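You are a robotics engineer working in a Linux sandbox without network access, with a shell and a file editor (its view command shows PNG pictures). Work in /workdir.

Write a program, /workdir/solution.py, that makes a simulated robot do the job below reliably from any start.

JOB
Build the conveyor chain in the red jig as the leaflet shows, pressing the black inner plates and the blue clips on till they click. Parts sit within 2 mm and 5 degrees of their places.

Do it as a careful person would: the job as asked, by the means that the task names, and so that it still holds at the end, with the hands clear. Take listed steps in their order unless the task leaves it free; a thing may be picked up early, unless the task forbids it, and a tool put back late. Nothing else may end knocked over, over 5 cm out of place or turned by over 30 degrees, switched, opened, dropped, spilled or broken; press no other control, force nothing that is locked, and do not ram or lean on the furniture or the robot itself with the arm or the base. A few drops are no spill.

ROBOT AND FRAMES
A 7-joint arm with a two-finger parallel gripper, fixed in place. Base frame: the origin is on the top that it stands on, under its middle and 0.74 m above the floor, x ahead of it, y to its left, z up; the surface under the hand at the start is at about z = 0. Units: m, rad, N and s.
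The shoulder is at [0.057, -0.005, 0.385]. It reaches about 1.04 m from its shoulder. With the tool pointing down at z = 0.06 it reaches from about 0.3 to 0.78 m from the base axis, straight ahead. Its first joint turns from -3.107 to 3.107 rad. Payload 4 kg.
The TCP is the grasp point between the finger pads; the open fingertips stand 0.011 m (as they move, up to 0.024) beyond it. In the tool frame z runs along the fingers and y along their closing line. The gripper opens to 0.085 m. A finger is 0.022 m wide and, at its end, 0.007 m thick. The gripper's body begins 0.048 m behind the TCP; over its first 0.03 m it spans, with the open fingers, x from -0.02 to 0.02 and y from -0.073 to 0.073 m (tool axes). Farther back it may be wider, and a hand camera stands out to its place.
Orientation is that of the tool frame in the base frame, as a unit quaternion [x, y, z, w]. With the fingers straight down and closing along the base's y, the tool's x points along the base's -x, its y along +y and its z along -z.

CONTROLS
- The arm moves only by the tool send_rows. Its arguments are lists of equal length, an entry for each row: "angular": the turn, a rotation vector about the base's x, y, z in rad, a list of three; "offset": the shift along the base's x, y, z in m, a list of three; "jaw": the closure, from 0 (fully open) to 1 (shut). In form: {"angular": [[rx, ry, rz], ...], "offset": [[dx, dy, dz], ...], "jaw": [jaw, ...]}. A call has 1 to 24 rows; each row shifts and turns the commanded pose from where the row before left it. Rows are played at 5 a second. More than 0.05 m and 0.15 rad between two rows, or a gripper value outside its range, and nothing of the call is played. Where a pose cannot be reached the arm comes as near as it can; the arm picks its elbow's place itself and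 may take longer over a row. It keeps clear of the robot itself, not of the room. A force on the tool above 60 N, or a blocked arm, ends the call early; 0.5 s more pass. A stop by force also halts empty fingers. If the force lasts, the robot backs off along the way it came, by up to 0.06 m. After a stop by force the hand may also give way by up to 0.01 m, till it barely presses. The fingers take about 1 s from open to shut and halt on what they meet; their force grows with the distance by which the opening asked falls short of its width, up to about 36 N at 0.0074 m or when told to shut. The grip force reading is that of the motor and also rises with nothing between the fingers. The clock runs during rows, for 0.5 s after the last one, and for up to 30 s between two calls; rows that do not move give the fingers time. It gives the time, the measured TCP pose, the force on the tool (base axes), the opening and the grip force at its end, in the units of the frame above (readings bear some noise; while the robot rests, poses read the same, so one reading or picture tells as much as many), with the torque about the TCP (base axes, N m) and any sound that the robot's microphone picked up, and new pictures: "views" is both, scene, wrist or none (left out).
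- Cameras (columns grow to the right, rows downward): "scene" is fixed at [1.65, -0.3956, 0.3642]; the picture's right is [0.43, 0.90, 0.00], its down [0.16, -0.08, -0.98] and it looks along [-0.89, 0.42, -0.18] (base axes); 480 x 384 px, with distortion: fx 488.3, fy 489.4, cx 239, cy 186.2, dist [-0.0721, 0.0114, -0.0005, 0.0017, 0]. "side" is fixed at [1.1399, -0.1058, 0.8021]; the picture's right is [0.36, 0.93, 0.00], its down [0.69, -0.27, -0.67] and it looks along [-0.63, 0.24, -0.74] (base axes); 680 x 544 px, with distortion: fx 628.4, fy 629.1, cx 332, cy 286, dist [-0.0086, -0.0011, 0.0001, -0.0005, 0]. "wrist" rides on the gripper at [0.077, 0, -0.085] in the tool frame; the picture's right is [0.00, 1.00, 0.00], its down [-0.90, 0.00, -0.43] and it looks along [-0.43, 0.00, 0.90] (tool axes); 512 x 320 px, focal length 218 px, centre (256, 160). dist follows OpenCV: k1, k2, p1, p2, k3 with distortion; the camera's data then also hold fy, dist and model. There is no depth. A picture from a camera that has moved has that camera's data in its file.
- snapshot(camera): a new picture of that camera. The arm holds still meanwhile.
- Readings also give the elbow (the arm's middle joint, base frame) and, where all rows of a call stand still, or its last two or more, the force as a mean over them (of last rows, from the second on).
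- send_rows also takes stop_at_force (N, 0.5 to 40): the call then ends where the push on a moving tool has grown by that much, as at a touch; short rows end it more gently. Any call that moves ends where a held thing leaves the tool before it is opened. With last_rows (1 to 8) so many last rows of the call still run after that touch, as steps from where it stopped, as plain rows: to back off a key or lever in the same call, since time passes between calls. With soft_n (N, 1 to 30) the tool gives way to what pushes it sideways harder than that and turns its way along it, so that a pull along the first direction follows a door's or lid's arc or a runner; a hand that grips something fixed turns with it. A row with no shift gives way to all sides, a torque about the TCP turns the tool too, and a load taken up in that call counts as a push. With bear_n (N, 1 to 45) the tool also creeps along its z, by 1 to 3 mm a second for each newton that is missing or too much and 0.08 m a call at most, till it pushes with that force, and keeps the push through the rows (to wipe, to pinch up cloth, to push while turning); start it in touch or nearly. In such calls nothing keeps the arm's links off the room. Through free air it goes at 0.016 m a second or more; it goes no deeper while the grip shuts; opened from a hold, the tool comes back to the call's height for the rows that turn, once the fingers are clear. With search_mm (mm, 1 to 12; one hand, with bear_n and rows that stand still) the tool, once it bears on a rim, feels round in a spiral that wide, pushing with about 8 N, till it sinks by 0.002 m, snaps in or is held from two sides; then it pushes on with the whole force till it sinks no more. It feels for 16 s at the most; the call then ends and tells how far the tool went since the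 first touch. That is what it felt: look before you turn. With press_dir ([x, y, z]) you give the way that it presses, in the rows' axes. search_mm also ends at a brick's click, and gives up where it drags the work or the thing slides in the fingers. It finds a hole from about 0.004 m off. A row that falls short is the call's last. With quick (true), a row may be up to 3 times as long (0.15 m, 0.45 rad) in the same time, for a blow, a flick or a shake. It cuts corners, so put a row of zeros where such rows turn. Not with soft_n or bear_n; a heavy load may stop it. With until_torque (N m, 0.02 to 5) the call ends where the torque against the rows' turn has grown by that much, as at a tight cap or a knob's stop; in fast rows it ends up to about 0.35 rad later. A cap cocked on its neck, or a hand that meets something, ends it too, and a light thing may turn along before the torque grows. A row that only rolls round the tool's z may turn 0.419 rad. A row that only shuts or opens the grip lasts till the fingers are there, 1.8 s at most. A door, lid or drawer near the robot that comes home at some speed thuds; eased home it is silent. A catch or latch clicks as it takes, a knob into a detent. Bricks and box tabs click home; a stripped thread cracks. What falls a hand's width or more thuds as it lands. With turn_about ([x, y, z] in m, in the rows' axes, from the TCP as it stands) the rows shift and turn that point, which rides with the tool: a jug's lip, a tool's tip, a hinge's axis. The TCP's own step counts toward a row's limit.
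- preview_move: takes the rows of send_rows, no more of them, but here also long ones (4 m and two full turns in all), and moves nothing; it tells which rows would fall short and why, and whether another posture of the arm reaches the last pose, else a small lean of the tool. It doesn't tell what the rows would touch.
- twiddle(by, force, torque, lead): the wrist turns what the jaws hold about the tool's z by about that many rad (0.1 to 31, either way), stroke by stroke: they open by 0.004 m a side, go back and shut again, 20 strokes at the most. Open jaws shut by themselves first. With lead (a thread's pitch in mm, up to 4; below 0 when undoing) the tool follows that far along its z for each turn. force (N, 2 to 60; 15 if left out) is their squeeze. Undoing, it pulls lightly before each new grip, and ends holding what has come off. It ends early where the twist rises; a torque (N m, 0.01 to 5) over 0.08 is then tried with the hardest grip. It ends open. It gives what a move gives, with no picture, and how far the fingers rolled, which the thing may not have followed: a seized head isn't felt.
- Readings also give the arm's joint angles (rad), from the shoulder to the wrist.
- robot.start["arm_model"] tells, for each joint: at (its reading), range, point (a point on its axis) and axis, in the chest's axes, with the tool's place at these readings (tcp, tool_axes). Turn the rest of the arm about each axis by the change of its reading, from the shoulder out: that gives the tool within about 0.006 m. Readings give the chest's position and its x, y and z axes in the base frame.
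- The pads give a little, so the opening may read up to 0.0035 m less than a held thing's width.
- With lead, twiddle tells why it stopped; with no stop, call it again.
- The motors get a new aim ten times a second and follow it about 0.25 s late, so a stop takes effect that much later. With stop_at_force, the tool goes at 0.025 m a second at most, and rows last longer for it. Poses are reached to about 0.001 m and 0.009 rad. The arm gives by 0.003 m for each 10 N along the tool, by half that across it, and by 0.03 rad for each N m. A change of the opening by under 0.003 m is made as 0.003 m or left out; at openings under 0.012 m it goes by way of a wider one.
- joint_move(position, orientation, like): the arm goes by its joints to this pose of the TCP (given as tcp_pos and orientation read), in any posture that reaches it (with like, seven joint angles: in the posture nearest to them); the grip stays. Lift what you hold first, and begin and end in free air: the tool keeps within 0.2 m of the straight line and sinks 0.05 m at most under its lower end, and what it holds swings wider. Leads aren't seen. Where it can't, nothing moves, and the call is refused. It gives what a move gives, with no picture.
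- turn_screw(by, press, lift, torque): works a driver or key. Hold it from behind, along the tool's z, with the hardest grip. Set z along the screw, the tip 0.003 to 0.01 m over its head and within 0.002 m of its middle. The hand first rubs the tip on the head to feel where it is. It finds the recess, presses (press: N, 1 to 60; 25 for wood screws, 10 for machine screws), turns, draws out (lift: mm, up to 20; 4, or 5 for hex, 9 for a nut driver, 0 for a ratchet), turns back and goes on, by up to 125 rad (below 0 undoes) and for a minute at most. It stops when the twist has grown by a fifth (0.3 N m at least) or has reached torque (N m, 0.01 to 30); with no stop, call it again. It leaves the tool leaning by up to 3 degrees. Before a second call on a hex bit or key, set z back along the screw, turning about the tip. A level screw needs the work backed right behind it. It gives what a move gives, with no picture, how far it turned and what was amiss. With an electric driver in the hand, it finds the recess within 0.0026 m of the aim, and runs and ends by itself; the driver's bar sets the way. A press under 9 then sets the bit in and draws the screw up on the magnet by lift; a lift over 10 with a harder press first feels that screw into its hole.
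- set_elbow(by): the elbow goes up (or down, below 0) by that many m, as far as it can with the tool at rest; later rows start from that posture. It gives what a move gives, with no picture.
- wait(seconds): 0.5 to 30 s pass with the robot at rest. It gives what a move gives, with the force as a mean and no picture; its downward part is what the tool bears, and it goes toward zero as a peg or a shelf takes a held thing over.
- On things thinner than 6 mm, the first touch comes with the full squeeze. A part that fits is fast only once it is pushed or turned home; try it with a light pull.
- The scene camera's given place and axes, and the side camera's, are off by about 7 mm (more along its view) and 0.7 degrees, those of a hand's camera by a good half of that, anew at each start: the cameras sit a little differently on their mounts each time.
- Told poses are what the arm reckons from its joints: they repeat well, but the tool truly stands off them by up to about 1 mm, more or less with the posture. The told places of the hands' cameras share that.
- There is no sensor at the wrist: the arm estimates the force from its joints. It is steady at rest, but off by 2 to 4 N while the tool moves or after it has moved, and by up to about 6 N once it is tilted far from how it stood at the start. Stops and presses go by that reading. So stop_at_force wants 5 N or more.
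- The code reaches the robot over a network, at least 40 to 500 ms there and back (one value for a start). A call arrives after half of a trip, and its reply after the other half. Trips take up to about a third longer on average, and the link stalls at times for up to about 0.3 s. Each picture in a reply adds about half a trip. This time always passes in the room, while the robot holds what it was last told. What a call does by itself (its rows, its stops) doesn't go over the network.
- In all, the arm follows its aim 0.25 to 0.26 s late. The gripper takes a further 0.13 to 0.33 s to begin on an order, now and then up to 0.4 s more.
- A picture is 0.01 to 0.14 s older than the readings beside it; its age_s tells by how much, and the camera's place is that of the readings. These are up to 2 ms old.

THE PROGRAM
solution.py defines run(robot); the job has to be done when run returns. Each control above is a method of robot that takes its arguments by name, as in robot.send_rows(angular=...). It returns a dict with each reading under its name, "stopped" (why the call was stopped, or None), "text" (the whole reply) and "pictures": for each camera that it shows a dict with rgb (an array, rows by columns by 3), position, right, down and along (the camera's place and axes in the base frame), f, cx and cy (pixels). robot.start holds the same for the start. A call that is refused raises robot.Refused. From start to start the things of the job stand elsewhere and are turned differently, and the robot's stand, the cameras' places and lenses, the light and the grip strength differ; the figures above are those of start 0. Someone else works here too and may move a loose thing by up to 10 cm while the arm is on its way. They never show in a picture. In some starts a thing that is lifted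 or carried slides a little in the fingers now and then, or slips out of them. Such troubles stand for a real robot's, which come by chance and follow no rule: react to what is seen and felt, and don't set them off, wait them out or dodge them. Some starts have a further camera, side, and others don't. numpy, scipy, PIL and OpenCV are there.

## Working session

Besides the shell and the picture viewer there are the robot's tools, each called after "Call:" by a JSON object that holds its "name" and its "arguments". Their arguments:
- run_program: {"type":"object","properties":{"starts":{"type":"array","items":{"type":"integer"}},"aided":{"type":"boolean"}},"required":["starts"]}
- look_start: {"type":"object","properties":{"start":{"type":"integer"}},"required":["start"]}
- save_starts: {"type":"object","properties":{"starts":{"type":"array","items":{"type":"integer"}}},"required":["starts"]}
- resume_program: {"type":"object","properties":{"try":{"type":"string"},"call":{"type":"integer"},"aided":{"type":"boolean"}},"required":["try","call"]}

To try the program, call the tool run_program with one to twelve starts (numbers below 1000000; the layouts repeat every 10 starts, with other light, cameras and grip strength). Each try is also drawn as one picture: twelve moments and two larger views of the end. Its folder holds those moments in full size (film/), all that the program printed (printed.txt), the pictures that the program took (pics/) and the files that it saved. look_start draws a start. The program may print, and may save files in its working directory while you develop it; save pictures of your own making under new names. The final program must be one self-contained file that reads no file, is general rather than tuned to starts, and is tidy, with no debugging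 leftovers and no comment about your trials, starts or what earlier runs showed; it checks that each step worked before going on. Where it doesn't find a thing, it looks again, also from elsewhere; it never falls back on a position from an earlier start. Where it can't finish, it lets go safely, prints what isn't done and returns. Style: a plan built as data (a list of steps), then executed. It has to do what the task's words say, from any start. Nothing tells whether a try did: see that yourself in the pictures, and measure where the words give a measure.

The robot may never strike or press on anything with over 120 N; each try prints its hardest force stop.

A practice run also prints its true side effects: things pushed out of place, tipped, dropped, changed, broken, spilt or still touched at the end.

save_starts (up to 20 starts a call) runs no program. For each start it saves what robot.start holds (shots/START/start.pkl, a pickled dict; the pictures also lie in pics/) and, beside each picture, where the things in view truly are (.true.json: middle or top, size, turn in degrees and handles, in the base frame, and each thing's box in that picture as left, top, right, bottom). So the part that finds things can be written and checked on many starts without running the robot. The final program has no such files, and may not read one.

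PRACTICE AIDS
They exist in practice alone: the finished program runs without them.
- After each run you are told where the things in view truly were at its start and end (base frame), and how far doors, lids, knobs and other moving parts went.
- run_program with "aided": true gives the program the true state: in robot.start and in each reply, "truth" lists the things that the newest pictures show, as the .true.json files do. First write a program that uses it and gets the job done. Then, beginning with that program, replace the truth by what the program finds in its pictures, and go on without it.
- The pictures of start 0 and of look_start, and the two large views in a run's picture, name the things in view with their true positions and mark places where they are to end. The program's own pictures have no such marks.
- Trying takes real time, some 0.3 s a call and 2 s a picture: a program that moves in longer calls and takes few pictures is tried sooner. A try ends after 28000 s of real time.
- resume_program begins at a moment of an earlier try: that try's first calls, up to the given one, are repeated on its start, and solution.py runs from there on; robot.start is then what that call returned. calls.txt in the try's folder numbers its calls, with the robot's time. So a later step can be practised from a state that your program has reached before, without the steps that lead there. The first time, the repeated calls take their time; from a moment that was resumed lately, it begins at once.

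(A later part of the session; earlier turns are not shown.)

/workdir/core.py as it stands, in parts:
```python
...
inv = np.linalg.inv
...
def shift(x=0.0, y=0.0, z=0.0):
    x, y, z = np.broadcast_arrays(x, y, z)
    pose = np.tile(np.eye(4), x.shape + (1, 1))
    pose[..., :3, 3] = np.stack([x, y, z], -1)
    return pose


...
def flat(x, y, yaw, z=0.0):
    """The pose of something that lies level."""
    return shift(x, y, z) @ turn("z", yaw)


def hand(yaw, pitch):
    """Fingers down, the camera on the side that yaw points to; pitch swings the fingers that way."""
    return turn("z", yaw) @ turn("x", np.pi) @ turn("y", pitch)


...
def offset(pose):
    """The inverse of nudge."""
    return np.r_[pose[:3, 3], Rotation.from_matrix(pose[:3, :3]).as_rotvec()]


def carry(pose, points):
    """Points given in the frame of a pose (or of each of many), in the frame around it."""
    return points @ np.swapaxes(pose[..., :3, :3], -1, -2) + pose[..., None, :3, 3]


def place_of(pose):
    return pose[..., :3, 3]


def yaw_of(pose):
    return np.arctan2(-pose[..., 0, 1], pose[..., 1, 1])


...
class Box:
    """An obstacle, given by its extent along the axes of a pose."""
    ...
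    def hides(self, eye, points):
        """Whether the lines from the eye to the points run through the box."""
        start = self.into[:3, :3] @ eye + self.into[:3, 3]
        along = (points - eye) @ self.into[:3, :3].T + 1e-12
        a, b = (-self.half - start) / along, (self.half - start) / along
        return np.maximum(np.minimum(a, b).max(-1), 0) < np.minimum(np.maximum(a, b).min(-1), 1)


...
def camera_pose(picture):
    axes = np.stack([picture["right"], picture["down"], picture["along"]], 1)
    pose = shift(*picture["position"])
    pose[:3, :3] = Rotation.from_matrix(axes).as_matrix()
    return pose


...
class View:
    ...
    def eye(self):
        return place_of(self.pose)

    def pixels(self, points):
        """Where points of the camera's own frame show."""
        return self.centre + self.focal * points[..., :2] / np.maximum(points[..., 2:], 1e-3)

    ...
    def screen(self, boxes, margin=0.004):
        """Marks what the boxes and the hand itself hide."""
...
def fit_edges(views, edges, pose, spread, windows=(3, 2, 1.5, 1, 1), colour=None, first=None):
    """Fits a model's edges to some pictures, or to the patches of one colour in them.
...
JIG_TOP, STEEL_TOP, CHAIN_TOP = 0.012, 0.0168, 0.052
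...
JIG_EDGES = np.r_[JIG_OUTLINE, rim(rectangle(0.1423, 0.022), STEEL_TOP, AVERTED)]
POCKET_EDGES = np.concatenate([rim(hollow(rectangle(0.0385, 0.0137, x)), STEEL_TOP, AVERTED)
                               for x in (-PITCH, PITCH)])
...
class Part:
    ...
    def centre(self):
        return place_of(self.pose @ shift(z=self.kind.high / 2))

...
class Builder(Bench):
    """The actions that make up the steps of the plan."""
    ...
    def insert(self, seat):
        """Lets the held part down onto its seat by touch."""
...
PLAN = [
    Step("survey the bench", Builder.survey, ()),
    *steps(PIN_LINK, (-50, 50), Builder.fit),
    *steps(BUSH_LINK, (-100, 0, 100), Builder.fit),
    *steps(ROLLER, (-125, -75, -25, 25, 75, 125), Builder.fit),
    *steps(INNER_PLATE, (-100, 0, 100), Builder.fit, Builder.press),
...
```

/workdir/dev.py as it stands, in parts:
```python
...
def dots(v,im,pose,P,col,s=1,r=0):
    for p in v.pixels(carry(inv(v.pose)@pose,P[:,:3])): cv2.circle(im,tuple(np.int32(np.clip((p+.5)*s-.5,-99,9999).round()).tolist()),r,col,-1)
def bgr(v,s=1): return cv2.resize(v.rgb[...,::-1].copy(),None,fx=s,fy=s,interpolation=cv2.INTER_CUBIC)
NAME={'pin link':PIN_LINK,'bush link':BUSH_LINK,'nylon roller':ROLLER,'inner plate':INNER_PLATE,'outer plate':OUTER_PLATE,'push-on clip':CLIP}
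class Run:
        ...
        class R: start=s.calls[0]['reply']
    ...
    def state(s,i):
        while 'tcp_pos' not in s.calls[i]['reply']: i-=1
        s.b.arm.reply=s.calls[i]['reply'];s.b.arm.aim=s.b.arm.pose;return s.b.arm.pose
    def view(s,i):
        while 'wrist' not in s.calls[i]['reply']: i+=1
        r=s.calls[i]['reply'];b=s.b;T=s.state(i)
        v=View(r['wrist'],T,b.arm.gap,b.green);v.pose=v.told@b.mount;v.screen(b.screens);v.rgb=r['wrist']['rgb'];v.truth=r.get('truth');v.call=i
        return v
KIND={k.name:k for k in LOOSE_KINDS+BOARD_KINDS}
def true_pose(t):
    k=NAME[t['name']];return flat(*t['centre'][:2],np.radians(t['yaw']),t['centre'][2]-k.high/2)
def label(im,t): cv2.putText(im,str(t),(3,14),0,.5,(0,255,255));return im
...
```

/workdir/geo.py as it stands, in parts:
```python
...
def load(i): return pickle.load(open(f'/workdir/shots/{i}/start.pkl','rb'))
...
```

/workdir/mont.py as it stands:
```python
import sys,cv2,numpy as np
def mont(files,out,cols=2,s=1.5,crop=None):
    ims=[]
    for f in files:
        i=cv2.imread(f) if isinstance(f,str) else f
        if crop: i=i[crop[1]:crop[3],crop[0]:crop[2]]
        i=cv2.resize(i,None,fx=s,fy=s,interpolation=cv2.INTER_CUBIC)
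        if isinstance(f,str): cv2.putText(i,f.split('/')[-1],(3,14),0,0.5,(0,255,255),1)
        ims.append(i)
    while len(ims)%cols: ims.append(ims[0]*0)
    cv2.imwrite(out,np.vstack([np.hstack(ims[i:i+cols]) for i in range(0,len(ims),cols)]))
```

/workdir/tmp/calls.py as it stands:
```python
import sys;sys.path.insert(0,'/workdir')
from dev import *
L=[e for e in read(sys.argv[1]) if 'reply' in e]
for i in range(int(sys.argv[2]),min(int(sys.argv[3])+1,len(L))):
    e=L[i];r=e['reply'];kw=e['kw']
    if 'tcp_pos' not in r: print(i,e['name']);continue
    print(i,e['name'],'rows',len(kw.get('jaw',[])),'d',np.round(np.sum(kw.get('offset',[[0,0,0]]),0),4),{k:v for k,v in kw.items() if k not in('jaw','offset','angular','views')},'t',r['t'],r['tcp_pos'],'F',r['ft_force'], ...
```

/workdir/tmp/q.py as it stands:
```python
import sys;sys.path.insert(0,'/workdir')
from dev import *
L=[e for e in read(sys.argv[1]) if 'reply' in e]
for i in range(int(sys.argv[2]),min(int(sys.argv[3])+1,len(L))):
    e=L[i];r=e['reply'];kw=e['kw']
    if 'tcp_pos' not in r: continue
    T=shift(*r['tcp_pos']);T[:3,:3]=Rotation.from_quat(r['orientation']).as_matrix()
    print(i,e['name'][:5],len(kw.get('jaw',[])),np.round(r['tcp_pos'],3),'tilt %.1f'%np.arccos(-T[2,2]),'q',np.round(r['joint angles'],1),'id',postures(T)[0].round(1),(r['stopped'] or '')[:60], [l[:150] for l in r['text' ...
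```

```bash
cd /workdir; python3 tmp/q.py runs/012_start18 232 252 | cut -c1-130; echo; python3 tmp/q.py runs/012_start14 254 272 | cut -c1-130; echo;  python3 tmp/q.py runs/012_start13 232 258 | cut -c1-130
```

```text
232 send_ 6 [0.253 0.235 0.1  ] tilt 0.2 q [ 0.7  0.7 -0.1  2.2 -0.2  0.4 -0.6] id [ 0.7  0.7  0.   2.2 -0.3  0.4 -0.4]  []
234 send_ 7 [0.252 0.235 0.096] tilt 0.0 q [ 0.9  0.7  0.   2.3 -0.2  0.1 -0.7] id [ 0.9  0.7 -0.   2.3 -0.   0.1 -0.9]  []
235 send_ 3 [0.252 0.235 0.096] tilt 0.0 q [ 0.9  0.7  0.   2.3 -0.2  0.1 -0.7] id [ 0.9  0.7 -0.   2.3 -0.   0.1 -0.9]  []
236 send_ 12 [0.251 0.236 0.066] tilt 0.0 q [ 0.9  0.8  0.   2.3 -0.2  0.  -0.7] id [ 0.9  0.8 -0.   2.3 -0.   0.  -0.9] stopped i
237 send_ 2 [0.251 0.236 0.066] tilt 0.0 q [ 0.9  0.8  0.   2.3 -0.2  0.  -0.7] id [ 0.9  0.8  0.   2.3 -0.   0.  -0.9]  []
238 send_ 2 [0.251 0.236 0.065] tilt 0.0 q [ 0.9  0.8  0.   2.3 -0.2  0.  -0.7] id [ 0.9  0.8 -0.   2.3 -0.   0.  -0.9]  []
239 send_ 2 [0.251 0.235 0.064] tilt 0.0 q [ 0.9  0.8  0.   2.3 -0.2  0.  -0.7] id [ 0.9  0.8 -0.   2.3 -0.   0.  -0.8]  []
240 send_ 2 [0.251 0.235 0.064] tilt 0.0 q [ 0.9  0.8  0.   2.3 -0.2  0.  -0.7] id [ 0.9  0.8  0.   2.3 -0.1  0.  -0.8]  []
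241 send_ 6 [0.251 0.235 0.093] tilt 0.0 q [ 0.9  0.7  0.   2.3 -0.2  0.1 -0.7] id [ 0.9  0.7 -0.   2.3 -0.   0.1 -0.9]  []
242 send_ 8 [0.248 0.269 0.094] tilt 0.1 q [ 1.1  0.7  0.1  2.4  0.  -0.  -0.5] id [ 1.   0.7  0.   2.4 -1.1 -0.1  0.7]  []
243 send_ 8 [0.246 0.31  0.095] tilt 0.3 q [ 1.   0.7  0.   2.4  0.4 -0.3 -0.1] id [ 1.   0.7 -0.   2.4  0.3 -0.3 -0. ]  []
244 send_ 8 [0.226 0.32  0.096] tilt 0.4 q [ 0.6  0.8 -0.2  2.4  1.1 -0.3  0.2] id [ 0.5  0.8 -0.3  2.4  1.  -0.3  0.3]  []
245 send_ 8 [0.187 0.299 0.097] tilt 0.6 q [ 0.5  0.9 -0.2  2.2  2.3 -0.6 -0.3] id [ 0.9  0.9  0.3  2.2  2.  -0.8 -0.1]  []
246 joint 0 [0.187 0.299 0.097] tilt 0.6 q [ 0.7  0.8  0.   2.2  2.1 -0.7 -0.2] id [ 0.9  0.9  0.3  2.2  2.  -0.8 -0. ]  []
247 joint 0 [0.188 0.298 0.096] tilt 0.6 q [ 0.8  0.9  0.2  2.2  2.  -0.8 -0.1] id [ 0.8  0.9  0.3  2.2  2.  -0.8 -0. ]  []
248 send_ 7 [0.163 0.285 0.097] tilt 0.7 q [ 0.9  0.9  0.2  2.   2.4 -1.  -0.1] id [ 0.3  1.1 -0.7  2.   0.1  0.7  2.2]  []
250 send_ 4 [0.142 0.284 0.073] tilt 0.7 q [ 0.9  1.   0.2  2.   2.3 -0.9 -0. ] id [ 1.1  1.   0.5  2.   2.1 -1.1  0.1]  []
251 send_ 15 [0.114 0.285 0.039] tilt 0.7 q [ 0.9  1.1  0.1  2.1  2.2 -0.8  0.1] id [ 1.1  1.1  0.4  2.   2.  -1.   0.2]  []
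252 send_ 3 [0.114 0.286 0.039] tilt 0.7 q [ 0.9  1.1  0.1  2.1  2.2 -0.8  0.1] id [ 1.1  1.1  0.4  2.   2.  -1.   0.2]  []

254 send_ 5 [0.292 0.08  0.099] tilt 0.6 q [-0.9  1.2 -1.   2.2  0.8  0.7  1.5] id [-0.7  1.  -0.7  2.2  0.3  0.5  2. ]  []
256 send_ 3 [0.284 0.092 0.077] tilt 0.6 q [-0.8  1.2 -0.9  2.2  0.8  0.6  1.4] id [-0.7  1.1 -0.7  2.3  0.4  0.4  1.9]  []
257 send_ 16 [0.272 0.114 0.04 ] tilt 0.6 q [-0.7  1.3 -0.8  2.3  1.   0.4  1.3] id [ 0.1  1.   0.2  2.3  1.9 -0.7  0.4]  []
258 send_ 3 [0.272 0.114 0.04 ] tilt 0.6 q [-0.7  1.3 -0.8  2.3  1.   0.4  1.3] id [ 0.1  1.   0.2  2.3  1.9 -0.7  0.4]  []
259 send_ 7 [0.272 0.113 0.091] tilt 0.6 q [-0.8  1.2 -0.9  2.3  0.8  0.5  1.4] id [-0.6  1.  -0.7  2.3  0.4  0.4  1.8]  []
260 send_ 24 [ 0.524 -0.089  0.091] tilt 0.6 q [-0.3  0.9 -0.4  2.3 -0.8 -0.8  0.3] id [ 0.   0.9  0.   2.3 -0.5 -0.6 -0. ]  []
261 send_ 5 [ 0.531 -0.106  0.09 ] tilt 0.6 q [-0.2  0.9 -0.3  2.2 -1.1 -0.8  0.4] id [ 0.   0.9 -0.   2.2 -0.9 -0.5  0.1]  []
263 send_ 7 [ 0.513 -0.181  0.08 ] tilt 0.6 q [-0.4  0.9 -0.3  2.2 -0.8 -0.7  0.3] id [-0.2  0.9  0.   2.2 -0.6 -0.6  0. ]  []
264 send_ 8 [ 0.513 -0.181  0.063] tilt 0.6 q [-0.4  1.  -0.3  2.2 -0.8 -0.8  0.3] id [-0.2  0.9  0.   2.2 -0.6 -0.6 -0. ] stopped
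265 send_ 3 [ 0.513 -0.181  0.063] tilt 0.6 q [-0.4  1.  -0.3  2.2 -0.8 -0.8  0.3] id [-0.2  0.9  0.   2.2 -0.6 -0.6 -0. ]  []
266 send_ 6 [ 0.513 -0.181  0.104] tilt 0.6 q [-0.4  0.8 -0.3  2.2 -0.9 -0.7  0.4] id [-0.2  0.8 -0.   2.2 -0.7 -0.5  0.1]  []
268 send_ 18 [0.411 0.204 0.099] tilt 0.1 q [-0.   0.9 -0.7  2.  -2.3 -0.6  0.9] id [ 0.5  0.7 -0.   2.  -0.2  0.4 -1.3]  []
270 send_ 3 [0.41  0.204 0.085] tilt 0.1 q [-0.   0.9 -0.7  2.  -2.2 -0.6  0.9] id [ 0.4  0.8 -0.   2.  -0.3  0.4 -1.2]  []
271 send_ 15 [0.406 0.206 0.04 ] tilt 0.1 q [ 0.1  1.  -0.6  2.  -2.1 -0.5  0.8] id [ 0.5  0.9 -0.   2.  -0.3  0.3 -1.2]  []
272 send_ 3 [0.406 0.207 0.04 ] tilt 0.1 q [ 0.1  1.  -0.6  2.  -2.1 -0.5  0.8] id [ 0.5  0.9 -0.   2.  -0.3  0.3 -1.2]  []

232 send_ 6 [0.187 0.221 0.098] tilt 0.7 q [-0.2  1.4 -1.2  2.1  0.9  1.   1.5] id [ 0.1  1.1 -0.7  2.1  0.2  0.7  2.2]  []
234 send_ 4 [0.166 0.217 0.074] tilt 0.7 q [-0.2  1.5 -1.1  2.2  1.   0.9  1.4] id [ 0.9  1.   0.5  2.2  2.1 -1.   0.3]  []
235 send_ 16 [0.138 0.224 0.039] tilt 0.7 q [-0.1  1.5 -1.   2.2  1.1  0.7  1.3] id [ 0.8  1.1  0.2  2.2  2.  -0.8  0.3]  []
236 send_ 3 [0.138 0.224 0.039] tilt 0.7 q [-0.1  1.5 -1.   2.2  1.1  0.7  1.3] id [ 0.7  1.1  0.2  2.2  2.  -0.8  0.3]  []
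237 send_ 8 [0.169 0.217 0.089] tilt 0.7 q [-0.2  1.4 -1.2  2.2  0.9  0.9  1.4] id [ 0.   1.1 -0.7  2.2  0.2  0.6  2.1]  []
238 send_ 24 [0.511 0.181 0.089] tilt 0.7 q [ 0.2  1.  -0.4  2.4 -0.4 -0.9  0.3] id [ 0.5  0.9  0.   2.4 -0.2 -0.8 -0.1]  []
239 send_ 5 [0.529 0.17  0.088] tilt 0.7 q [ 0.3  1.  -0.3  2.3 -0.7 -0.9  0.3] id [ 0.6  0.9 -0.   2.3 -0.5 -0.7 -0.1]  []
241 send_ 7 [0.49  0.235 0.079] tilt 0.7 q [ 0.5  1.  -0.4  2.2 -0.9 -1.   0.3] id [ 0.8  0.9  0.   2.2 -0.8 -0.7 -0. ]  []
242 send_ 9 [0.49  0.235 0.058] tilt 0.7 q [ 0.5  1.1 -0.4  2.2 -0.8 -1.   0.2] id [ 0.8  1.   0.   2.2 -0.7 -0.8 -0.1]  []
243 send_ 3 [0.49  0.235 0.059] tilt 0.7 q [ 0.5  1.1 -0.4  2.2 -0.8 -1.   0.2] id [ 0.8  1.   0.   2.2 -0.7 -0.8 -0.1]  []
244 send_ 6 [0.49  0.235 0.095] tilt 0.7 q [ 0.5  1.  -0.4  2.2 -0.9 -0.9  0.3] id [ 0.8  0.9 -0.   2.2 -0.8 -0.7 -0. ]  []
246 send_ 10 [0.499 0.235 0.096] tilt 0.0 q [ 0.   1.  -0.8  1.7 -2.2 -0.9  1.9] id [ 0.5  0.9  0.   1.7  0.   0.6 -0.5]  []
247 send_ 3 [0.499 0.235 0.096] tilt 0.0 q [ 0.   1.  -0.8  1.7 -2.2 -0.9  1.9] id [ 0.5  0.9  0.   1.7  0.   0.6 -0.5]  []
248 send_ 12 [0.5   0.236 0.066] tilt 0.0 q [ 0.   1.1 -0.8  1.7 -2.1 -0.8  1.9] id [ 0.5  0.9 -0.   1.7  0.   0.6 -0.5] stopped i
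249 send_ 2 [0.5   0.236 0.066] tilt 0.0 q [ 0.   1.1 -0.8  1.7 -2.1 -0.8  1.9] id [ 0.5  0.9 -0.   1.7  0.   0.5 -0.5]  []
250 send_ 2 [0.5   0.236 0.065] tilt 0.0 q [ 0.   1.1 -0.8  1.7 -2.1 -0.8  1.9] id [ 0.5  0.9  0.   1.7  0.   0.5 -0.5]  []
251 send_ 2 [0.5   0.236 0.064] tilt 0.0 q [ 0.   1.1 -0.8  1.7 -2.1 -0.8  1.9] id [ 0.5  0.9 -0.   1.7  0.   0.5 -0.5]  []
252 send_ 6 [0.5   0.235 0.095] tilt 0.0 q [ 0.   1.  -0.8  1.7 -2.2 -0.9  1.9] id [ 0.5  0.9 -0.   1.7  0.   0.6 -0.5]  []
253 send_ 16 [0.389 0.228 0.42 ] tilt 0.3 q [-0.6  0.4 -1.7  1.8 -2.5 -1.1  2.5] id [ 0.6  0.  -0.   1.8  0.   1.  -0. ]  []
254 joint 0 [0.388 0.228 0.42 ] tilt 0.3 q [ 0.4  0.  -0.2  1.8 -0.   1.   0. ] id [ 0.6  0.   0.   1.8 -0.   1.   0. ]  []
255 send_ 7 [0.31  0.258 0.344] tilt 0.2 q [ 0.6  0.1 -0.3  2.   0.2  0.9 -0.6] id [ 0.9  0.1 -0.   2.   0.1  0.9 -0.5]  []
256 joint 0 [0.31  0.258 0.344] tilt 0.2 q [ 0.7  0.1 -0.2  2.   0.1  0.9 -0.6] id [ 0.9  0.1 -0.   2.   0.1  0.9 -0.5]  []
257 joint 0 [0.31  0.258 0.344] tilt 0.2 q [ 0.9  0.1 -0.   2.   0.1  0.9 -0.5] id [ 0.9  0.1  0.   2.   0.1  0.9 -0.5]  []
258 send_ 7 [0.213 0.296 0.249] tilt 0.1 q [ 1.1  0.3 -0.1  2.2  0.2  0.7 -1.1] id [ 1.2  0.3  0.   2.2  0.1  0.7 -1.1]  []
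```

```bash
cd /workdir; cat > tmp/stats.py <<'E'
import sys,pickle;sys.path.insert(0,'/workdir')
from dev import *
from collections import defaultdict
S=defaultdict(lambda:defaultdict(list))
for d in sorted(sum((glob.glob(a) for a in sys.argv[1:]),[])):
    k=None;c=-1
    for e in pickle.load(open(d+'/log.pkl','rb')):
        if 'reply' in e: c+=1;continue
        t=e['tag']
        if t=='inhand':
            k=e['kind'];S[k]['hand'].append(e['d']*1000)
            if (abs(e['d'])>np.array([1.8,1.8,1.2,35,35,50])/1000).any() and k!='roller' or abs(e['d'][:3]).max()>.0018: print(d[5:],c,k,'inhand',(e['d']*1000).round(1))
        if t in('touch','touch2','search'): S[k][t].append(e['miss']*1000)
        if t=='placed': S[k]['placed'].append([e['share']*np.sqrt(e['colour'][0]),np.hypot(*e['d'][:2])*1000,e['d'][2]*1000,e['ok']])
        if t=='press': S[k]['press'].append([e['force'][2],e['miss'][2]*1000])
np.set_printoptions(precision=1)
for k,s in S.items():
    h=np.array(s['hand']);p=np.array(s['placed'],float)
    print(k,len(h),'hand',h.mean(0),h.std(0),'touch2',len(s['touch2']),'search',len(s['search']),'placed min %.2f xy max %.1f z %.1f..%.1f'%(p[:,0].min(),p[:,1].max(),p[:,2].min(),p[:,2].max()))
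    if s['press']: print('   press',np.min(s['press'],0),np.max(s['press'],0))
    if s['search']: print('   search z',np.array(s['search'])[:,2])
E
python3 tmp/stats.py 'runs/012_*'
```

```text
012_start14 37 pin link inhand [  0.1   2.6  -0.  -10.1  -4.4   7.3]
012_start17 67 bush link inhand [ 0.8 -2.   0.1  8.1  3.6  2.8]
pin link 20 hand [-0.2  0.5 -0.2 -3.6 -0.8  0.2] [0.4 0.8 0.1 6.5 3.  7.7] touch2 5 search 3 placed min 0.42 xy max 1.4 z -0.8..0.1
   search z [-0.4  2.   0.7]
bush link 30 hand [-0.   0.2 -0.1 -2.8  0.9 -0.4] [0.4 0.8 0.2 7.8 2.7 4.4] touch2 6 search 1 placed min 0.50 xy max 1.8 z -1.3..0.3
   search z [-0.2]
roller 60 hand [-0.2 -0.1 -0.2 -0.2  5.1  0. ] [0.5 0.4 0.1 4.8 3.7 0. ] touch2 20 search 9 placed min 0.45 xy max 1.4 z -0.5..1.0
   search z [-0.1 -0.2  5.7  7.8  0.   0.1 -0.6 -0.6  0.3]
inner plate 30 hand [-0.1  0.  -0.1  0.2 -1.8  0.7] [0.6 0.4 0.2 1.  8.3 4.7] touch2 10 search 9 placed min 0.60 xy max 2.1 z -1.2..0.1
   press [11.8  0.7] [32.6  2. ]
   search z [-0.3 -0.3 -0.7  0.  -0.4 -0.2 -0.3 -0.2 -0. ]
outer plate 18 hand [-0.1  0.1 -0.2 -1.1  0.3  1.9] [0.9 0.4 0.2 4.9 9.7 4.5] touch2 10 search 3 placed min 0.47 xy max 1.0 z -0.4..0.4
   search z [-0.2 -0.6 -0.5]
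clip 18 hand [-0.3 -0.1  0.   0.1 -2.9  1.9] [0.5 0.4 0.2 0.9 6.7 4.3] touch2 11 search 7 placed min 0.57 xy max 2.1 z -0.6..1.0
   press [13.1  1.1] [31.8  2.3]
   search z [-0.2  0.3 -0.1  0.1  0.1  0.2  0.5]
```

View /workdir/runs/012_start13/film.png

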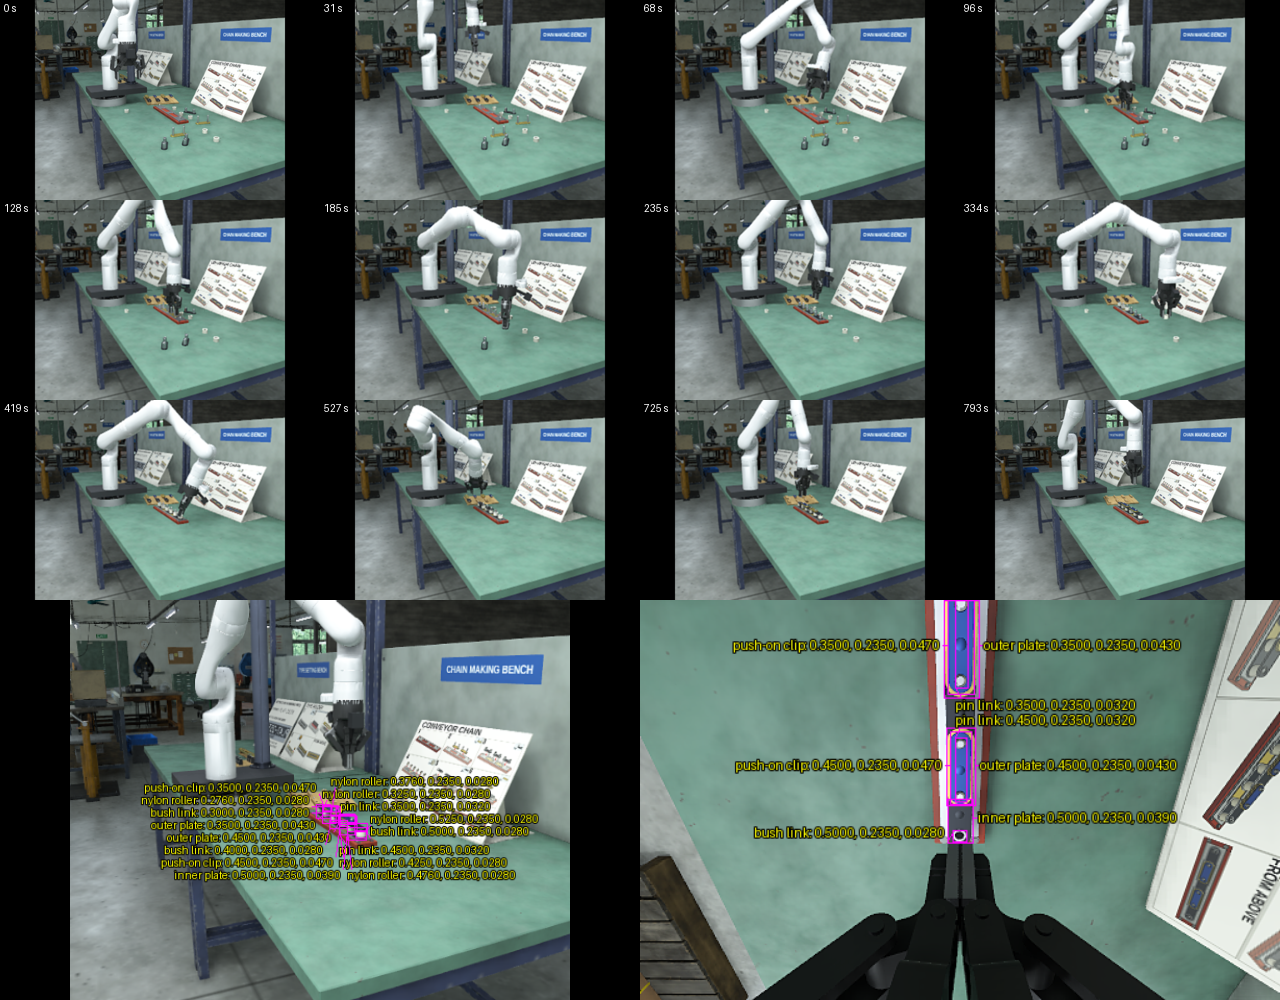

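```bash
cd /workdir; cat > tmp/slide.py <<'E'
import sys,pickle;sys.path.insert(0,'/workdir')
from dev import *
np.set_printoptions(precision=1)
A=[]
for d in sorted(sum((glob.glob(a) for a in sys.argv[1:]),[])):
    c=-1;last=None
    for e in pickle.load(open(d+'/log.pkl','rb')):
        if 'reply' in e:
            c+=1
            if 'wrist' in e['reply']: last=e['reply']
            if 'tcp_pos' in e['reply']: r=e['reply']
            continue
        if e['tag']=='inhand' and last.get('truth'):
            k=KIND[e['kind']];pc=Part(k,e['prior']).centre;fc=Part(k,e['pose']).centre
            T=[t for t in last['truth'] if NAME.get(t['name']) is k and np.linalg.norm(t['centre']-pc)<.03]
            if not T: continue
            t=T[0];R=Rotation.from_quat(r['orientation']).as_matrix();m=(t['centre']-pc)*1000;f=(t['centre']-fc)*1000
            A.append(np.r_[m,f])
            if np.abs(m).max()>1.9 or t.get('tilt',0)>2.5: print(d[5:],c,k.name,'true-prior',m,'tool',R.T@m,'true-fit',f,'tilt',t.get('tilt'))
A=np.array(A);print(len(A),A.mean(0),A.std(0))
E
python3 tmp/slide.py 'runs/012_*' runs/010_start0; python3 tmp/calls.py runs/012_start17 93 99 | cut -c1-200; grep -n 'left the tool' runs/010_start0/trace.txt runs/009_start0/trace.txt | cut -c1-150
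```

```text
012_start10 242 inner plate true-prior [2.  0.1 0.1] tool [ 1.9 -0.  -0.7] true-fit [3.4 0.  0.4] tilt 0
012_start16 286 outer plate true-prior [2.7 0.2 0.5] tool [ 2.4 -0.2 -1.3] true-fit [ 3.7 -0.2  0.6] tilt 0
012_start17 28 pin link true-prior [ 1.9 -1.4 -0.4] tool [ 1.3 -1.9  0.7] true-fit [ 2.4 -1.7 -0.3] tilt 0
012_start17 168 roller true-prior [ 2.  -0.1  0.4] tool [ 1.3  1.5 -0.4] true-fit [ 1.6 -1.   0.8] tilt 0
012_start17 198 roller true-prior [ 1.9 -0.6 -0.4] tool [ 1.9 -0.4  0.6] true-fit [ 1.6 -0.6 -0.2] tilt 0
012_start17 257 inner plate true-prior [ 2.8 -1.   1.2] tool [ 2.3  1.  -1.9] true-fit [ 2.8 -1.   0.9] tilt 0
012_start17 281 outer plate true-prior [2.9 0.  0.4] tool [ 2.8  0.  -0.7] true-fit [ 3.7 -0.   0.8] tilt 0
012_start17 314 clip true-prior [ 2.4 -0.1 -1.1] tool [2.5 0.1 0.9] true-fit [ 1.9 -0.7 -1. ] tilt 0
012_start17 332 clip true-prior [ 2.6 -0.3  0.5] tool [ 2.5  0.4 -1. ] true-fit [ 2.7 -0.6  0.1] tilt 0
166 [ 0.2  0.  -0.1  0.3 -0.1  0.1] [0.8 0.6 0.5 1.  0.7 0.5]
93 snapshot
94 send_rows rows 3 d [ 0.003 -0.    -0.014] {} t 234.6 [0.8092, 0.1062, 0.0704] F [-1.0, 0.2, -0.7] gap 0.0829 0.1 q    
95 send_rows rows 15 d [ 0.008  0.003 -0.044] {'stop_at_force': 8.0} t 238.3 [0.8164, 0.1091, 0.0267] F [0.0, 2.0, -1.4] gap 0.0829 0.0 q    
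96 send_rows rows 3 d [0. 0. 0.] {} t 240.3 [0.8169, 0.1087, 0.0273] F [0.4, 1.5, -1.4] gap 0.0648 38.6 q    
97 send_rows rows 9 d [0.    0.    0.068] {} t 242.9 [0.8164, 0.1096, 0.0949] F [1.0, 1.1, -2.4] gap 0.0648 39.0 q    
98 send_rows rows 15 d [-0.178  0.061  0.   ] {} t 245.7 [0.6887, 0.1537, 0.0951] F [-0.7, 1.5, -0.1] gap 0.02 0.5 q  stopped in row 9: the held thing left the tool; the commanded pose is now the meas
99 send_rows rows 3 d [0. 0. 0.] {} t 247.8 [0.6889, 0.1537, 0.0952] F [0.4, 1.7, 1.7] gap 0.0289 0.0 q    
runs/010_start0/trace.txt:4: 26    55  ## fit the pin link at -50 mm: stopped in row 9: the held thing left the tool; the commanded pose is now the me
runs/010_start0/trace.txt:71:182   385  ## fit the roller at +125 mm: stopped in row 6: the held thing left the tool; the commanded pose is now the me
runs/009_start0/trace.txt:58:130   295  ## fit the roller at -25 mm: stopped in row 7: the held thing left the tool; the commanded pose is now the mea
runs/009_start0/trace.txt:85:193   422  ## fit the inner plate at -100 mm: stopped in row 4: the held thing left the tool; the commanded pose is now t
```

```bash
cd /workdir; cat > tmp/v.py <<'E'
import sys;sys.path.insert(0,'/workdir')
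from dev import *
ims=[]
for a in sys.argv[1:]:
    d,c=a.split(':');R=Run('runs/'+d);c=int(c);v=R.view(c);n=[n for n in R.notes if n['call']==c and n['tag']=='inhand'][0];k=KIND[n['kind']]
    s=4;im=bgr(v,s);dots(v,im,n['pose'],k.edges,(0,255,0),s,1)
    T=[t for t in v.truth if NAME.get(t['name']) is k and np.linalg.norm(t['centre']-Part(k,n['pose']).centre)<.03]
    if T: dots(v,im,true_pose(T[0]),k.edges,(0,0,255),s,1)
    p=(v.pixels(carry(inv(v.pose),Part(k,n['pose']).centre[None]))[0]*s).astype(int);x,y=max(p[0]-250,0),max(p[1]-200,0)
    ims.append(label(im[y:y+400,x:x+500].copy(),a))
    print(a,[(m['tag'],(m['miss']*1000).round(1)) for m in R.notes if c<m['call']<c+7 and m['tag'] in('touch','touch2','search')],'age',R.calls[c]['reply']['wrist'].get('age_s'))
while len(ims)%2: ims.append(ims[0]*0)
cv2.imwrite('tmp/a.png',np.vstack([np.hstack(ims[i:i+2]) for i in range(0,len(ims),2)]))
E
python3 tmp/v.py 012_start10:242 012_start16:286 012_start17:257 012_start17:281
```

```text
012_start10:242 [('touch', array([ 1. ,  0.3,  2. ,  0.9, -0.4,  0.1])), ('touch2', array([ 1. ,  0.3,  1.9,  0.9, -0.4,  0.1])), ('search', array([-2. , -0. , -0.7, -5.9, 17.7, -4.9]))] age 0.025
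012_start16:286 [('touch', array([-1. ,  0.4, 10.1, -2. ,  0.7, -1.7])), ('touch2', array([-0.8,  0.6, 10.2, -0. ,  0.7, -2. ])), ('search', array([-2.4,  1. , -0.5,  4. , -1.3, -2.6]))] age 0.087
012_start17:257 [('touch', array([ 0.3,  0.1,  2.3,  0.1, -4.6,  1.6])), ('touch2', array([ 0.1, -0.2,  2.4,  2. , -4.7,  1.9])), ('search', array([  1.3,   0.9,  -0.2,   1.8, -16.8,  16. ]))] age 0.048
012_start17:281 [('touch', array([ 1.6,  0. , -0.6,  0.7,  1.2,  3.6]))] age 0.025
```

View /workdir/tmp/a.png

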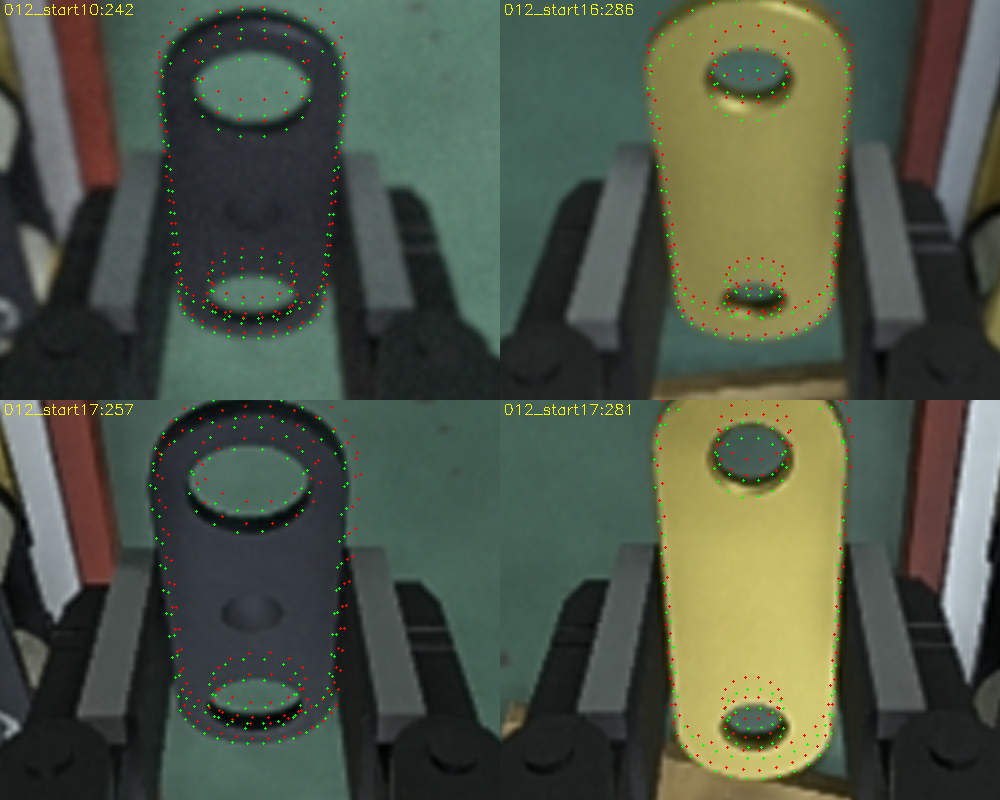

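```bash
cd /workdir; cat > tmp/settle.py <<'E'
import sys,pickle;sys.path.insert(0,'/workdir')
from dev import *
np.set_printoptions(precision=1)
for d in sorted(glob.glob(sys.argv[1])):
    c=-1;D=[];I=[];M=None;E=[]
    for e in pickle.load(open(d+'/log.pkl','rb')):
        if 'reply' not in e:
            if e['tag']=='survey': M=e['mount']
            if e['tag']=='inhand':
                k=KIND[e['kind']];fc=Part(k,e['pose']).centre
                T_=[t for t in last.get('truth') or [] if NAME.get(t['name']) is k and np.linalg.norm(t['centre']-fc)<.03]
                if T_: E.append(np.r_[c,(T_[0]['centre']-fc)*1000,r['joint angles']])
            continue
        c+=1;x=e['reply']
        if 'tcp_pos' in x: r=x
        if 'wrist' in x and c:
            last=x;T=shift(*r['tcp_pos']);T[:3,:3]=Rotation.from_quat(r['orientation']).as_matrix();D.append(inv(T)@camera_pose(x['wrist']));I.append(c)
    D=np.array(D);m=D[len(D)//2];O=np.array([offset(x@inv(m)) for x in D])*1000;O-=np.median(O,0)
    print(d[5:],'std',O.std(0),'max',abs(O).max(0),'mount',offset(M)*1000)
    if len(sys.argv)>2: print(np.array(E))
print(x.keys(),last.keys())
E
python3 tmp/settle.py 'runs/012_*'; python3 tmp/settle.py runs/012_start17 v;  python3 tmp/settle.py runs/012_start10 v
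```

```text
012_start10 std [0.4 0.3 0.3 1.5 1.5 0.9] max [1.2 0.9 0.7 3.2 3.3 2.2] mount [-0.   2.3 -7.3 12.5 -1.7 -9. ]
012_start11 std [0.4 0.2 0.3 1.1 1.2 0.8] max [1.3 0.6 0.7 3.3 2.9 2.1] mount [ 1.6 -2.6  0.7 -1.8 -3.7 -2.1]
012_start12 std [0.4 0.4 0.2 1.  1.  0.9] max [1.3 0.8 0.4 2.5 2.9 2.1] mount [-4.6  1.6 -3.8 -5.4 -4.8  1.9]
012_start13 std [0.4 0.3 0.2 1.  0.9 0.8] max [0.9 0.7 0.6 2.5 2.1 2.1] mount [ 0.1 -5.2 -1.   0.3 -2.1 -4.8]
012_start14 std [0.4 0.3 0.2 1.2 1.7 0.9] max [1.  1.2 0.6 3.5 3.8 2.2] mount [-2.4 -0.1  4.2 -9.3 -5.5 -1.2]
012_start15 std [0.2 0.3 0.2 1.2 0.9 0.9] max [0.6 0.7 0.4 3.  2.3 2.4] mount [ 0.6  0.6 -0.6  0.9  1.9  1.4]
012_start16 std [0.3 0.3 0.2 0.9 0.9 0.9] max [0.9 0.8 0.4 1.9 1.9 2.2] mount [ 2.7 -2.1  0.8  3.2  7.4 -1.7]
012_start17 std [0.5 0.4 0.2 1.2 1.4 0.9] max [1.1 1.2 0.6 3.4 4.  2.7] mount [ 1.2  0.6 -1.1 -4.5  0.9  1.9]
012_start18 std [0.3 0.4 0.2 0.9 1.  0.8] max [0.8 0.8 0.5 2.2 2.1 2.1] mount [-1.9  2.7 -5.8  1.8 -1.5  1.7]
012_start19 std [0.3 0.2 0.2 1.  1.1 0.7] max [0.7 0.5 1.1 2.3 2.8 1.8] mount [ 0.6  0.5 -0.3 -2.2 -2.2  4.2]
dict_keys(['stopped', 'text', 't', 'tcp_pos', 'orientation', 'ft_force', 'mean force', 'torque', 'finger_gap', 'gripper_force', 'joint angles', 'elbow', "joints allow a turn about the tool's z of", 'chest position', 'chest axes', 'truth']) dict_keys(['stopped', 'text', 'taken', 'truth', 'wrist'])
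012_start17 std [0.5 0.4 0.2 1.2 1.4 0.9] max [1.1 1.2 0.6 3.4 4.  2.7] mount [ 1.2  0.6 -1.1 -4.5  0.9  1.9]
[[ 28.    2.4  -1.7  -0.3   1.    1.    0.6   1.4  -0.4   0.9  -1.9]
 [ 51.    0.4   0.6  -0.3   0.1   1.   -0.3   1.4   0.4   0.8   1. ]
 [ 67.    2.6  -1.5  -0.8   0.9   0.8   0.3   1.9  -0.7   0.5  -1.6]
 [ 80.    1.    0.    0.1   0.2   0.8  -0.4   1.9   0.5   0.5   0.7]
 [116.    0.7  -1.1  -0.1   0.1   1.   -0.4   1.4   0.5   0.8   1. ]
 [129.    0.8   0.6   0.1   0.5   0.7  -0.1   2.2   0.3   0.4   0.1]
 [142.    1.8  -0.1  -0.7   0.9   0.8   0.3   1.8  -0.4   0.6  -1.3]
 [155.    2.   -1.1  -0.1   0.8   0.8   0.2   1.8  -0.3   0.6  -0.9]
 [168.    1.6  -1.    0.8   0.3   0.8  -0.2   1.8   0.2   0.5   0.2]
 [183.    2.7  -1.7   0.5   0.7   0.9   0.2   1.4  -0.3   0.8  -1.1]
 [198.    1.6  -0.6  -0.2   0.7   1.    0.2   1.3  -0.1   0.8  -1. ]
 [257.    2.8  -1.    0.9   0.2   1.1  -0.1   1.1  -0.    1.2  -0.3]
 [281.    3.7  -0.    0.8   0.6   0.9  -0.    1.6  -0.    0.7  -0.6]
 [296.    1.8  -1.6   0.6   1.    0.9   0.3   2.   -1.   -0.3   0.1]
 [314.    1.9  -0.7  -1.    0.7   0.8   0.    1.7  -0.2   0.7  -0.5]
 [332.    2.7  -0.6   0.1   0.6   1.    0.    1.3  -0.2   1.   -0.4]]
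dict_keys(['stopped', 'text', 't', 'tcp_pos', 'orientation', 'ft_force', 'mean force', 'torque', 'finger_gap', 'gripper_force', 'joint angles', 'elbow', "joints allow a turn about the tool's z of", 'chest position', 'chest axes', 'truth']) dict_keys(['stopped', 'text', 'taken', 'truth', 'wrist'])
012_start10 std [0.4 0.3 0.3 1.5 1.5 0.9] max [1.2 0.9 0.7 3.2 3.3 2.2] mount [-0.   2.3 -7.3 12.5 -1.7 -9. ]
[[ 29.    0.7   1.5  -0.4   0.3   0.7  -0.1   2.1   0.4   0.4   0.8]
 [ 46.    0.3   1.7  -0.7   0.1   0.8  -0.2   1.8   0.3   0.6   1. ]
 [ 59.    0.    1.   -0.3   0.    0.7  -0.3   2.2   0.4   0.3   1. ]
 [ 74.    0.3  -0.5   0.3   1.1   1.1   0.8   1.4  -0.5   1.   -1.8]
 [ 97.    0.5   1.8   0.6   0.1   0.9  -0.3   1.6   0.3   0.7   1.1]
 [112.    0.2  -0.9  -0.3   1.    0.8   0.6   1.9  -0.8   0.6  -1.5]
 [125.    0.7   0.3  -0.3   0.9   0.8   0.4   2.   -0.6   0.5  -1.1]
 [138.    0.7   0.2  -0.2   0.8   0.8   0.4   1.9  -0.5   0.6  -0.9]
 [152.    1.2  -0.1   0.9   0.8   0.9   0.4   1.7  -0.4   0.7  -0.9]
 [165.    1.6   0.3   0.4   0.7   0.9   0.4   1.5  -0.4   0.8  -0.9]
 [180.    0.3   0.2   0.1   1.1   1.    0.7   1.6  -0.5   0.5  -0.8]
 [242.    3.4   0.    0.4   0.3   1.1   0.2   1.2  -0.2   1.2  -0. ]
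 [267.    1.9   0.9  -0.2   0.6   1.    0.2   1.5  -0.4   1.   -0.2]
 [284.    1.   -0.    1.   -0.1   1.   -0.7   2.2  -0.8  -0.9   0.7]
 [300.    2.1  -0.1   0.1   0.9   1.    0.6   1.6  -0.7   1.    0.1]
 [322.    2.4   0.6   0.8   0.5   1.1   0.6   1.3  -0.6   1.3   0.2]]
dict_keys(['stopped', 'text', 't', 'tcp_pos', 'orientation', 'ft_force', 'mean force', 'torque', 'finger_gap', 'gripper_force', 'joint angles', 'elbow', "joints allow a turn about the tool's z of", 'chest position', 'chest axes', 'truth']) dict_keys(['stopped', 'text', 'taken', 'truth', 'wrist'])
```

```bash
cd /workdir; cat > tmp/mkhand.py <<'E'
import sys,pickle;sys.path.insert(0,'/workdir')
from dev import *
out=[]
for d in sorted(glob.glob(sys.argv[1])):
    R=Run(d);b=R.b;tr=[e['reply']['truth'] for e in R.calls if e['reply'].get('truth')]
    fin=[t for T in tr[-12:] for t in T if t['name']=='bush link' and t['centre'][2]>.025 and t['centre'][2]<.03]
    c=np.array([t['centre'][:2] for t in fin]);yaw=np.round(yaw_of(b.jig)/(np.pi/4))*np.pi/4;u=np.array([np.cos(yaw),np.sin(yaw)])
    c=c-np.round((c-b.jig[:2,3])@u/.1)[:,None]*.1*u;J=flat(*c.mean(0),yaw);print(d,(offset(inv(J)@b.jig)*1000).round(1))
    st=R.calls[0]['reply'];R.state(0);cam=inv(b.arm.pose)@camera_pose(st['wrist']);print('   cam',offset(cam).round(4))
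    num=0
    for n in R.notes:
        if n['tag']=='placed' and n['ok']: num+=1
        if n['tag']!='inhand': continue
        v=R.view(n['call']);k=KIND[n['kind']];fc=Part(k,n['pose']).centre
        T=[t for t in v.truth or [] if NAME.get(t['name']) is k and np.linalg.norm(t['centre']-fc)<.03]
        v.colours={k:np.float16(x) for k,x in v.colours.items() if k in('yellow','black','white','blue','dim','grey','other')}
        out.append(dict(d=d,call=n['call'],view=v,kind=k.name,prior=n['prior'],pose=n['pose'],true=np.array(T[0]['centre']) if T else None,jig=b.jig,J=J,screens=b.screens,num=num,cam=cam))
pickle.dump(out,open('tmp/hand.pkl','wb'))
E
OMP_NUM_THREADS=1 python3 tmp/mkhand.py 'runs/012_*'; ls -la tmp/hand.pkl
```

```text
runs/012_start10 [-0.5 -0.2  0.2  0.   0.   4.4]
   cam [ 0.077  0.    -0.086 -0.351 -0.347  1.543]
runs/012_start11 [ 0.7 -0.1  0.1  0.   0.   2.6]
   cam [ 0.076 -0.    -0.086 -0.35  -0.347  1.543]
runs/012_start12 [0.5 0.1 0.1 0.  0.  0.1]
   cam [ 0.076  0.    -0.085 -0.351 -0.349  1.541]
runs/012_start13 [-0.1  0.6  0.1  0.   0.   2.3]
   cam [ 0.077  0.001 -0.085 -0.349 -0.349  1.543]
runs/012_start14 [0.7 0.8 0.1 0.  0.  0.1]
   cam [ 0.077  0.    -0.085 -0.352 -0.35   1.542]
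runs/012_start15 [ 0.3 -0.1  0.1  0.   0.   2.5]
   cam [ 0.077 -0.    -0.085 -0.349 -0.348  1.541]
runs/012_start16 [-0.8 -0.   0.2  0.   0.  -0.1]
   cam [ 0.077  0.    -0.085 -0.35  -0.348  1.545]
runs/012_start17 [-1.8  1.3  0.2  0.   0.  14.5]
   cam [ 0.077  0.    -0.086 -0.349 -0.347  1.543]
runs/012_start18 [ 0.8  0.2 -0.   0.   0.   1.6]
   cam [ 0.076  0.    -0.086 -0.348 -0.348  1.543]
runs/012_start19 [0.  0.6 0.  0.  0.  5. ]
   cam [ 0.077  0.    -0.085 -0.35  -0.35   1.54 ]
-rw-r--r-- 1 agent agent 952271849 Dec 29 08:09 tmp/hand.pkl
```

```bash
cd /workdir; cat > tmp/hand3.py <<'E'
import sys,pickle;sys.path.insert(0,'/workdir')
from dev import *
np.set_printoptions(precision=2)
D=pickle.load(open('tmp/hand.pkl','rb'));seq=[s.arguments for s in PLAN if s.action is Builder.fit]
res={}
for e in D:
    if e['true'] is None: continue
    v=e['view'];k=KIND[e['kind']];part=Part(k,e['pose']);jig=e['jig'];along=seq[e['num']][1];assert seq[e['num']][0] is k
    def ev(name,edges,sp,scr,win=(1.5,1,1)):
        v.screen(e['screens']+[part.box]+scr);j,sh=fit_edges([v],edges,jig,sp,win)
        r=(e['true']-part.centre)-(place_of(e['J']@shift(along))-place_of(j@shift(along)));res.setdefault(name,[]).append(np.r_[jig[:3,:3].T@r*1000,sh])
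    mid=[Box((-0.155, 0.155), (-.0125,.0125), (0, CHAIN_TOP), jig)]
    ev('none',JIG_EDGES,(1e-6,)*6,mid)
    ev('A',JIG_EDGES,(0.0005, 0.0005, 0.0005, 0, 0, 0.002),mid)
    ev('B',JIG_EDGES,(0.0012, 0.0012, 0.0005, 0, 0, 0.004),mid,(2,1.5,1,1))
    ev('B2',JIG_EDGES,(0.0012, 0.0012, 0.0005, 0, 0, 0.004),[],(2,1.5,1,1))
    placed=[Part(kk,shift(a,0,kk.seat)) for kk,a in seq[:e['num']]]
    rows=[JIG_EDGES]+([POCKET_EDGES] if e['num']==0 else [])
    for p in placed:
        E=p.kind.edges.copy();E[:,:3]=carry(p.pose,E[:,:3]);eye=carry(inv(jig),v.eye[None])[0]
        hid=np.any([b.hides(eye,E[:,:3]+(eye-E[:,:3])*.02) for q in placed if q is not p for b in q.boxes]+[np.zeros(len(E),bool)],0)
        if p.kind.post: rows.append(E[~hid&(E[:,2]>.039)])
    ev('C',np.concatenate(rows),(0.0012, 0.0012, 0.0005, 0, 0, 0.004),[],(2,1.5,1,1))
for n,r in res.items(): r=np.array(r);print(n,len(r),'mean',r.mean(0),'std',r.std(0),'max',abs(r).max(0),'>1.2:',(np.hypot(r[:,0],r[:,1])>1.2).mean())
E
OMP_NUM_THREADS=1 python3 tmp/hand3.py
```

```text
none 156 mean [0.39 0.13 0.22 0.73] std [0.73 0.71 0.5  0.28] max [2.95 2.6  1.62 0.98] >1.2: 0.23076923076923078
A 156 mean [ 0.34 -0.02  0.02  0.87] std [0.76 0.67 0.62 0.19] max [2.95 1.88 1.53 0.98] >1.2: 0.22435897435897437
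B 156 mean [ 0.31 -0.03 -0.01  0.87] std [0.81 0.68 0.62 0.19] max [2.95 1.88 1.67 0.98] >1.2: 0.24358974358974358
B2 156 mean [ 0.27 -0.03 -0.07  0.83] std [0.77 0.68 0.62 0.19] max [2.95 1.88 1.66 0.98] >1.2: 0.23076923076923078
C 156 mean [ 0.34 -0.01  0.04  0.81] std [0.76 0.67 0.6  0.16] max [3.12 1.88 1.76 0.98] >1.2: 0.23076923076923078
```

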